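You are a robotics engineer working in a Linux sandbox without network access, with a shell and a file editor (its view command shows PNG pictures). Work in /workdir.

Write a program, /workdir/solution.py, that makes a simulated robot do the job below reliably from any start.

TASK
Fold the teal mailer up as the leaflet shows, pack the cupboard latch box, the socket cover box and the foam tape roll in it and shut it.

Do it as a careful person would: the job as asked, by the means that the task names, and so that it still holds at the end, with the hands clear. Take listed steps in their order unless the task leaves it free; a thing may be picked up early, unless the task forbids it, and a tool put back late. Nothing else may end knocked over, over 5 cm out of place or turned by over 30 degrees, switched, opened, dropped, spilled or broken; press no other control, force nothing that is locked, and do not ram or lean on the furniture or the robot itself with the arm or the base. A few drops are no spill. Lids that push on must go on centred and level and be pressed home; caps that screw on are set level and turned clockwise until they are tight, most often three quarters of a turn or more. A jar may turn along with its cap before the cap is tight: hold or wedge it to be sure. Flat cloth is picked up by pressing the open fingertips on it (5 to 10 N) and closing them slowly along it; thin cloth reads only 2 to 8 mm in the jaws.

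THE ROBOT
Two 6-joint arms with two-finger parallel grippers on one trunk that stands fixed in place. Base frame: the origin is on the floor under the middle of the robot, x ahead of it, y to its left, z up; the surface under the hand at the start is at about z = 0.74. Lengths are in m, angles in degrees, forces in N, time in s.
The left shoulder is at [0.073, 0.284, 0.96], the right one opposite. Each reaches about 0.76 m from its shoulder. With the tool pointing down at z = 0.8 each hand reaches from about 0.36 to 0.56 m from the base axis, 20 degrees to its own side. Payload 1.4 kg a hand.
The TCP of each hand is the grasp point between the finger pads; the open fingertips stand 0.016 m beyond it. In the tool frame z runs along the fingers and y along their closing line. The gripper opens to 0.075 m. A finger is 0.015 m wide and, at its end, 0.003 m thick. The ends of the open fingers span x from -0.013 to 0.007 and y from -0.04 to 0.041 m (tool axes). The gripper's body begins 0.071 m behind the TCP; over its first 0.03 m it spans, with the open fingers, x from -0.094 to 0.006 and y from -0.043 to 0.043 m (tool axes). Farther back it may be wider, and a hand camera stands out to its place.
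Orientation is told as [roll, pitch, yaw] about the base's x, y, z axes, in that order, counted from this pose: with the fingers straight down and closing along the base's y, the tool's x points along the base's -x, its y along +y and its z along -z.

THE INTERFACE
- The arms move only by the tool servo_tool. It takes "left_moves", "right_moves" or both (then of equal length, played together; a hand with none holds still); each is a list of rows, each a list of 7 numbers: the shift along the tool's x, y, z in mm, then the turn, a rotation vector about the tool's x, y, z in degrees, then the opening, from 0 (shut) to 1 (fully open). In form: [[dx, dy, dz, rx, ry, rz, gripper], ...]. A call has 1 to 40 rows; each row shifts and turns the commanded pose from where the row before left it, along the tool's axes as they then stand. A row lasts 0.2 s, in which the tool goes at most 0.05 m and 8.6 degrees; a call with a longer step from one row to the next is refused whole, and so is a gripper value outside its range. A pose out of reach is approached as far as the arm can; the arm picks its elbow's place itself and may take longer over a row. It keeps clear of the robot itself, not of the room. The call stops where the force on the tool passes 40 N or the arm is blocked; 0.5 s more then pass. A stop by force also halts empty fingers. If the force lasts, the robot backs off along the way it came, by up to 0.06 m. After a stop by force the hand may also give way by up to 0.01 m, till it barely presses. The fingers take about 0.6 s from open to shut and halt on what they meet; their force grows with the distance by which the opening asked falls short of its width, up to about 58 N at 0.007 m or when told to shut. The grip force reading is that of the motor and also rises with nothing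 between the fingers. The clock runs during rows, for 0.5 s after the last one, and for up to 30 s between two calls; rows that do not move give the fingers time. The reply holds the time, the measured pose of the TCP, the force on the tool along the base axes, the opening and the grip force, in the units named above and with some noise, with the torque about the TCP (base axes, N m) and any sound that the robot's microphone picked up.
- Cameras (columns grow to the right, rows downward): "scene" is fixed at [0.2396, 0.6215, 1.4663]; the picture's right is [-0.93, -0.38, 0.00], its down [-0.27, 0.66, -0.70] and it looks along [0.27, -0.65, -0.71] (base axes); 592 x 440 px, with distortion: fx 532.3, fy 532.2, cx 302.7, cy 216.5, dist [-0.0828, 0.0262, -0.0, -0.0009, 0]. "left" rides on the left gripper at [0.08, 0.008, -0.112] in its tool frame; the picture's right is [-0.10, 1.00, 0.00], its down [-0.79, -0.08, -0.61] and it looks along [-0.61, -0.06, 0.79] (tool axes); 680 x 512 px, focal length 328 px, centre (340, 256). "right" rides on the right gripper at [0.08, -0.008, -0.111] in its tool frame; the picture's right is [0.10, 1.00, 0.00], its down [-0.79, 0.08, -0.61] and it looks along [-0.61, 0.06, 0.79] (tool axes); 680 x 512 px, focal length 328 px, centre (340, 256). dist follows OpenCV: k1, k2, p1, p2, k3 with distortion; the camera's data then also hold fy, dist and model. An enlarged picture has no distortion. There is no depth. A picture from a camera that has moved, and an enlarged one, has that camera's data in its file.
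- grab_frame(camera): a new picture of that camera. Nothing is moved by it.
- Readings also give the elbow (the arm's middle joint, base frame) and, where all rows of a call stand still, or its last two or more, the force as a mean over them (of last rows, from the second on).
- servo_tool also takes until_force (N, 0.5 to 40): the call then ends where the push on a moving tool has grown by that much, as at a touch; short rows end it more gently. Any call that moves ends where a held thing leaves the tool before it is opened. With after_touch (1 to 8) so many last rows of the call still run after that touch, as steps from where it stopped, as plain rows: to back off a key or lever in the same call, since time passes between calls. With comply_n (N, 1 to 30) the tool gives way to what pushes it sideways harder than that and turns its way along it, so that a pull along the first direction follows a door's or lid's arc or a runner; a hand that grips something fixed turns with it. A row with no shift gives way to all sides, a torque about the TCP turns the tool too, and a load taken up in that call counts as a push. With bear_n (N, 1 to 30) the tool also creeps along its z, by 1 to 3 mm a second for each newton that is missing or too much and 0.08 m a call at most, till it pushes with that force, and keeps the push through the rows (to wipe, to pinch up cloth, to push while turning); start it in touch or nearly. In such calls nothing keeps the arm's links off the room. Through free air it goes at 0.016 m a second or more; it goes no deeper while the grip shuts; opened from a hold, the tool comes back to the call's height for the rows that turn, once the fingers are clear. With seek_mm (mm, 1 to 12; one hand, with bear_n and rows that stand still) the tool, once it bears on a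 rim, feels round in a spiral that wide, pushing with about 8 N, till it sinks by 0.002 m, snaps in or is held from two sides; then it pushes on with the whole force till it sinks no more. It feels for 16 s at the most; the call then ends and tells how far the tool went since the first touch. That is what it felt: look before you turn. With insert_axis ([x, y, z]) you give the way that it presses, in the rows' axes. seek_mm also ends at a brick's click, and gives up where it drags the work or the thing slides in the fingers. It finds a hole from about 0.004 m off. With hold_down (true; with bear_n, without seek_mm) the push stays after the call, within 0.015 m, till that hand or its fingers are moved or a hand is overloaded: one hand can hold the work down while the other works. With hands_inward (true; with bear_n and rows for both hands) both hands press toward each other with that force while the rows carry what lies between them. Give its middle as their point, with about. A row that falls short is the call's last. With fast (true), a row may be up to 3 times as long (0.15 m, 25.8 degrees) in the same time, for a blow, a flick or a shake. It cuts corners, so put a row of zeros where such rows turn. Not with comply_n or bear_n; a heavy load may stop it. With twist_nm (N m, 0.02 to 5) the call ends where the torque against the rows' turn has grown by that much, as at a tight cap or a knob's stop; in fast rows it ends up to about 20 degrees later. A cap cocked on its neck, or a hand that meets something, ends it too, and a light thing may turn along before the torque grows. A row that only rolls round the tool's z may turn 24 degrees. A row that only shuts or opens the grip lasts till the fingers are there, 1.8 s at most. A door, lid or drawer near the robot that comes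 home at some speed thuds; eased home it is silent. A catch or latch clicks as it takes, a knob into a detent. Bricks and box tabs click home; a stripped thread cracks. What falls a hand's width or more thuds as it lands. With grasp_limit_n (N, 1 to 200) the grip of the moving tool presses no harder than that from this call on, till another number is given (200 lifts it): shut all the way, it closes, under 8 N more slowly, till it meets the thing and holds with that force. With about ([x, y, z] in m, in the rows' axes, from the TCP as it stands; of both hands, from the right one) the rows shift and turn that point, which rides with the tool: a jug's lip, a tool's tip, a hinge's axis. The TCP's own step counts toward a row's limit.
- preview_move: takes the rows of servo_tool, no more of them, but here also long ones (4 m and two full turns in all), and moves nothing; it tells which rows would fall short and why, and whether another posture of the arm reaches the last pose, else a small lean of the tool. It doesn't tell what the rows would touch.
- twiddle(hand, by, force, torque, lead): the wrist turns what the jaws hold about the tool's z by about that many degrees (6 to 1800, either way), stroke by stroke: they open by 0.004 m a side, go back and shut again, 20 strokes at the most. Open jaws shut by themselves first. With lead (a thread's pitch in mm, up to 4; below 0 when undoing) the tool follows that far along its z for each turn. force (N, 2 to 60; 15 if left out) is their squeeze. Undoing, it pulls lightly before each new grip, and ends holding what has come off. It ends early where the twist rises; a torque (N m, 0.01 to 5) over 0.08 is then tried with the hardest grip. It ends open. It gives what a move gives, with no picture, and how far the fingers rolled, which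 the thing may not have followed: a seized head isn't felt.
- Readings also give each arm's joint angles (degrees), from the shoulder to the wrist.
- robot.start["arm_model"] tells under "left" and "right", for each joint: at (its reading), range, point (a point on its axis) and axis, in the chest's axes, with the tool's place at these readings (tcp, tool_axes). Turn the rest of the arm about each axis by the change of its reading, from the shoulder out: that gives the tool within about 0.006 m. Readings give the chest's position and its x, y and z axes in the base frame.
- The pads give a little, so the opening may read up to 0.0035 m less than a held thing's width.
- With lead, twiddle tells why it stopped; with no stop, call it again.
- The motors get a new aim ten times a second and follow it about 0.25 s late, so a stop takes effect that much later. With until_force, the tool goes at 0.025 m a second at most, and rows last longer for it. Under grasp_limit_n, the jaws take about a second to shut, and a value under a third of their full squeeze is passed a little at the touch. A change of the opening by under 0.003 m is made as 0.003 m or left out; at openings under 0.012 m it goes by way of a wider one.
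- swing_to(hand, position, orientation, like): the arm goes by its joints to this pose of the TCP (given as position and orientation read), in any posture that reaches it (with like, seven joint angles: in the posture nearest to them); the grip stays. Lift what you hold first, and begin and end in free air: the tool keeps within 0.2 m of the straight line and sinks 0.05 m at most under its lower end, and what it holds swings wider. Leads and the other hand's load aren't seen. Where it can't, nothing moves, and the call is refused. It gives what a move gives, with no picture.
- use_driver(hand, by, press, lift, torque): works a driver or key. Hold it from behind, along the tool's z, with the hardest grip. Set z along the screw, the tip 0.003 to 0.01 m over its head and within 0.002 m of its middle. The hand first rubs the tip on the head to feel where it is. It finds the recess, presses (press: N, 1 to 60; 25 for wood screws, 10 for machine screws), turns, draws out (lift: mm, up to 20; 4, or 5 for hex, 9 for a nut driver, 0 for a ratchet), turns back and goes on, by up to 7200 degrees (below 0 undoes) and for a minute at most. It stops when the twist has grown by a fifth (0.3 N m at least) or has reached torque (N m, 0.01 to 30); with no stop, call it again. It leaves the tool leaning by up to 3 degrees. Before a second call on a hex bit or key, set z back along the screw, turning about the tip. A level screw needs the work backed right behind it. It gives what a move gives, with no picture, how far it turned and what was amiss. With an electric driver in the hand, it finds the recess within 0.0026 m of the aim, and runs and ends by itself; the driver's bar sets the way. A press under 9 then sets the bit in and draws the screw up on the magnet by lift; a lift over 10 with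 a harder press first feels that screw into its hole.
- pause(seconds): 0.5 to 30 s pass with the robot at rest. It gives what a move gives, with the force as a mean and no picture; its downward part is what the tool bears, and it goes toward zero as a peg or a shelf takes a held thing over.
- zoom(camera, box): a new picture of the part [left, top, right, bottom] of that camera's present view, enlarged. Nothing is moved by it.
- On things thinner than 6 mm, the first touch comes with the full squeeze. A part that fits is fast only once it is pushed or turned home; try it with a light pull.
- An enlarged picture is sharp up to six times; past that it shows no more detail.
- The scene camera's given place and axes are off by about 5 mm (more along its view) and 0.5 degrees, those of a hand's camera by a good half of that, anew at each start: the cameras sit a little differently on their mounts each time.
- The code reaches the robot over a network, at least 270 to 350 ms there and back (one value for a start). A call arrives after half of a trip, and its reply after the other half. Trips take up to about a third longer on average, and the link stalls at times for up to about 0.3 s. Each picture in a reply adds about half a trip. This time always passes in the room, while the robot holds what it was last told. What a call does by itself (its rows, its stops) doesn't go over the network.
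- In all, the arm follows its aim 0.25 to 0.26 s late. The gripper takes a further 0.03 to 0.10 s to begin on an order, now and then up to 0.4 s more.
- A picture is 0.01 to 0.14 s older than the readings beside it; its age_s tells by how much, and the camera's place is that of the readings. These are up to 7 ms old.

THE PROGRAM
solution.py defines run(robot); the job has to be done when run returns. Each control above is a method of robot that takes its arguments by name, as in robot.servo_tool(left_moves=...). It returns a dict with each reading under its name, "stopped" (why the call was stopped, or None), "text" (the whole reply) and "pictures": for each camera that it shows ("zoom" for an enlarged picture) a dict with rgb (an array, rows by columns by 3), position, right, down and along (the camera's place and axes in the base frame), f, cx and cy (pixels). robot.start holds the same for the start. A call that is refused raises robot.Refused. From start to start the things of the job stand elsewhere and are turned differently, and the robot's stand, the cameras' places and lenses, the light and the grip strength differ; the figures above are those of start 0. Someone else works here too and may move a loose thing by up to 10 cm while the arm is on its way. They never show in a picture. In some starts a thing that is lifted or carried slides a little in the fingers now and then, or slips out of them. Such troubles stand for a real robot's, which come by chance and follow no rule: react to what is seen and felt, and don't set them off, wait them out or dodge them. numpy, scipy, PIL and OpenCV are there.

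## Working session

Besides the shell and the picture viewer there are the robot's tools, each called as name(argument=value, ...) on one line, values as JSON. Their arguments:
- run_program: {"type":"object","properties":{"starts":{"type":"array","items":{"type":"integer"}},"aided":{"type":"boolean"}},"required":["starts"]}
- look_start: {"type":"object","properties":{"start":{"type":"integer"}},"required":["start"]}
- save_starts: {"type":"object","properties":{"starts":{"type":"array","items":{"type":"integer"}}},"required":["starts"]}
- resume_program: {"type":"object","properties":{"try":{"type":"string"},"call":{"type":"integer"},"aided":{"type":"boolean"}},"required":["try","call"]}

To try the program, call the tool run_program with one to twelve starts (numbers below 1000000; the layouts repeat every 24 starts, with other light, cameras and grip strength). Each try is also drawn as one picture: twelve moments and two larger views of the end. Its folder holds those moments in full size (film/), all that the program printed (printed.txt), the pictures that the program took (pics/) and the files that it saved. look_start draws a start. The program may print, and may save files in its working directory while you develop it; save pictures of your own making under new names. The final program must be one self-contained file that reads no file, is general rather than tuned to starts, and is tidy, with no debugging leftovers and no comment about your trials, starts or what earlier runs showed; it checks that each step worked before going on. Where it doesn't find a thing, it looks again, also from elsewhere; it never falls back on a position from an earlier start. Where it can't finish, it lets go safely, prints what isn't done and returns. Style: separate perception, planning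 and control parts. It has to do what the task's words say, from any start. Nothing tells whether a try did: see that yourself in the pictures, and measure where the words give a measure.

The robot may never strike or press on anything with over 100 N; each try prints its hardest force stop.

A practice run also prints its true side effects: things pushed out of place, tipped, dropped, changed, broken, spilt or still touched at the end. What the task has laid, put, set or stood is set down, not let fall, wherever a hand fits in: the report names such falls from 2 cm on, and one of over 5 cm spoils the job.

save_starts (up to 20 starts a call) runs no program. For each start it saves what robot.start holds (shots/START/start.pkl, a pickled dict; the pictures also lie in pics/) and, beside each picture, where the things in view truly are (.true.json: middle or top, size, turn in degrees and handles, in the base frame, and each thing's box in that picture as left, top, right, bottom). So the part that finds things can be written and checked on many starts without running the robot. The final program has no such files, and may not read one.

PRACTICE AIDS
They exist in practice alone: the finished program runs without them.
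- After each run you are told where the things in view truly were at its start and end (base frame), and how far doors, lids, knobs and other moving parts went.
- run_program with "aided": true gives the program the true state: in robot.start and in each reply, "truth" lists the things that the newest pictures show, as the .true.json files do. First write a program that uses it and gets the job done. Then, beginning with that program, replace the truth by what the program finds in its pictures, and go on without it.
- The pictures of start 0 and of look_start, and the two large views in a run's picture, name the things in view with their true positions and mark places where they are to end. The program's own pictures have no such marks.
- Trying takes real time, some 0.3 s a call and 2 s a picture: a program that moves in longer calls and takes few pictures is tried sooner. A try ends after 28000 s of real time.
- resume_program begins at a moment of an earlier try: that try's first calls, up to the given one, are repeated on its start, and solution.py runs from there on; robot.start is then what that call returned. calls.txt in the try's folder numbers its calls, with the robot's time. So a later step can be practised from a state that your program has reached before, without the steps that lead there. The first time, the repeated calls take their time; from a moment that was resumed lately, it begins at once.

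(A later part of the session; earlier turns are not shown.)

View /workdir/dev/a.png

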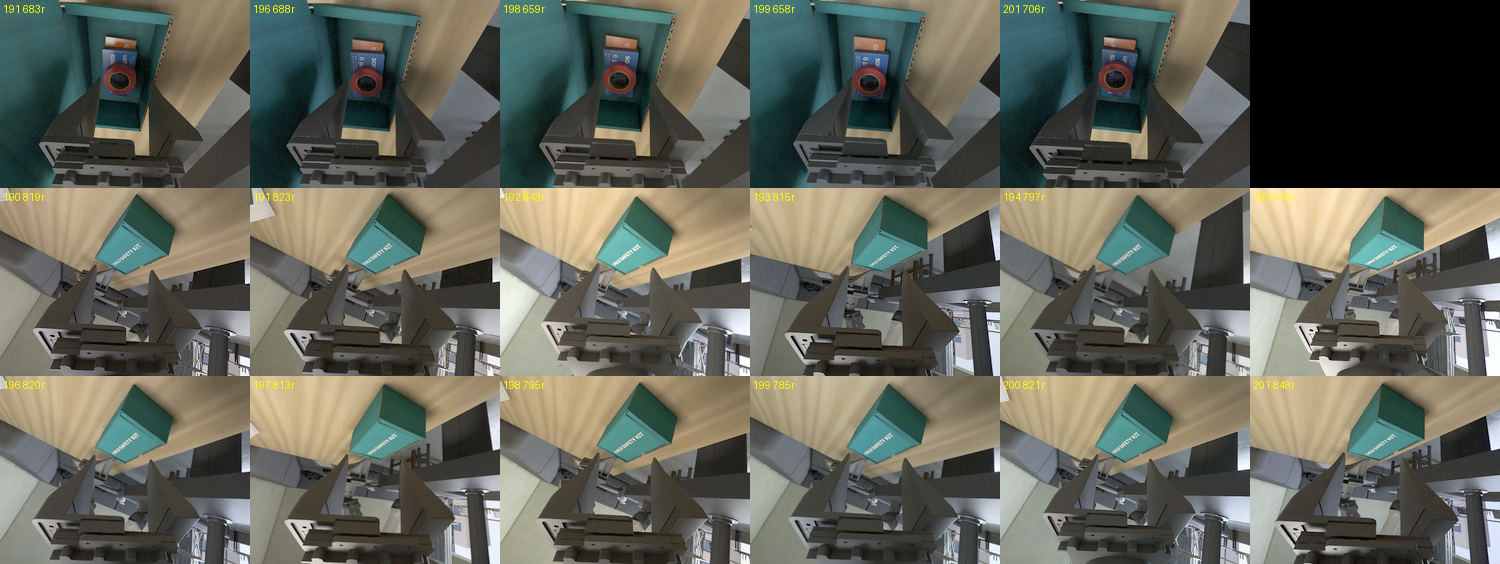

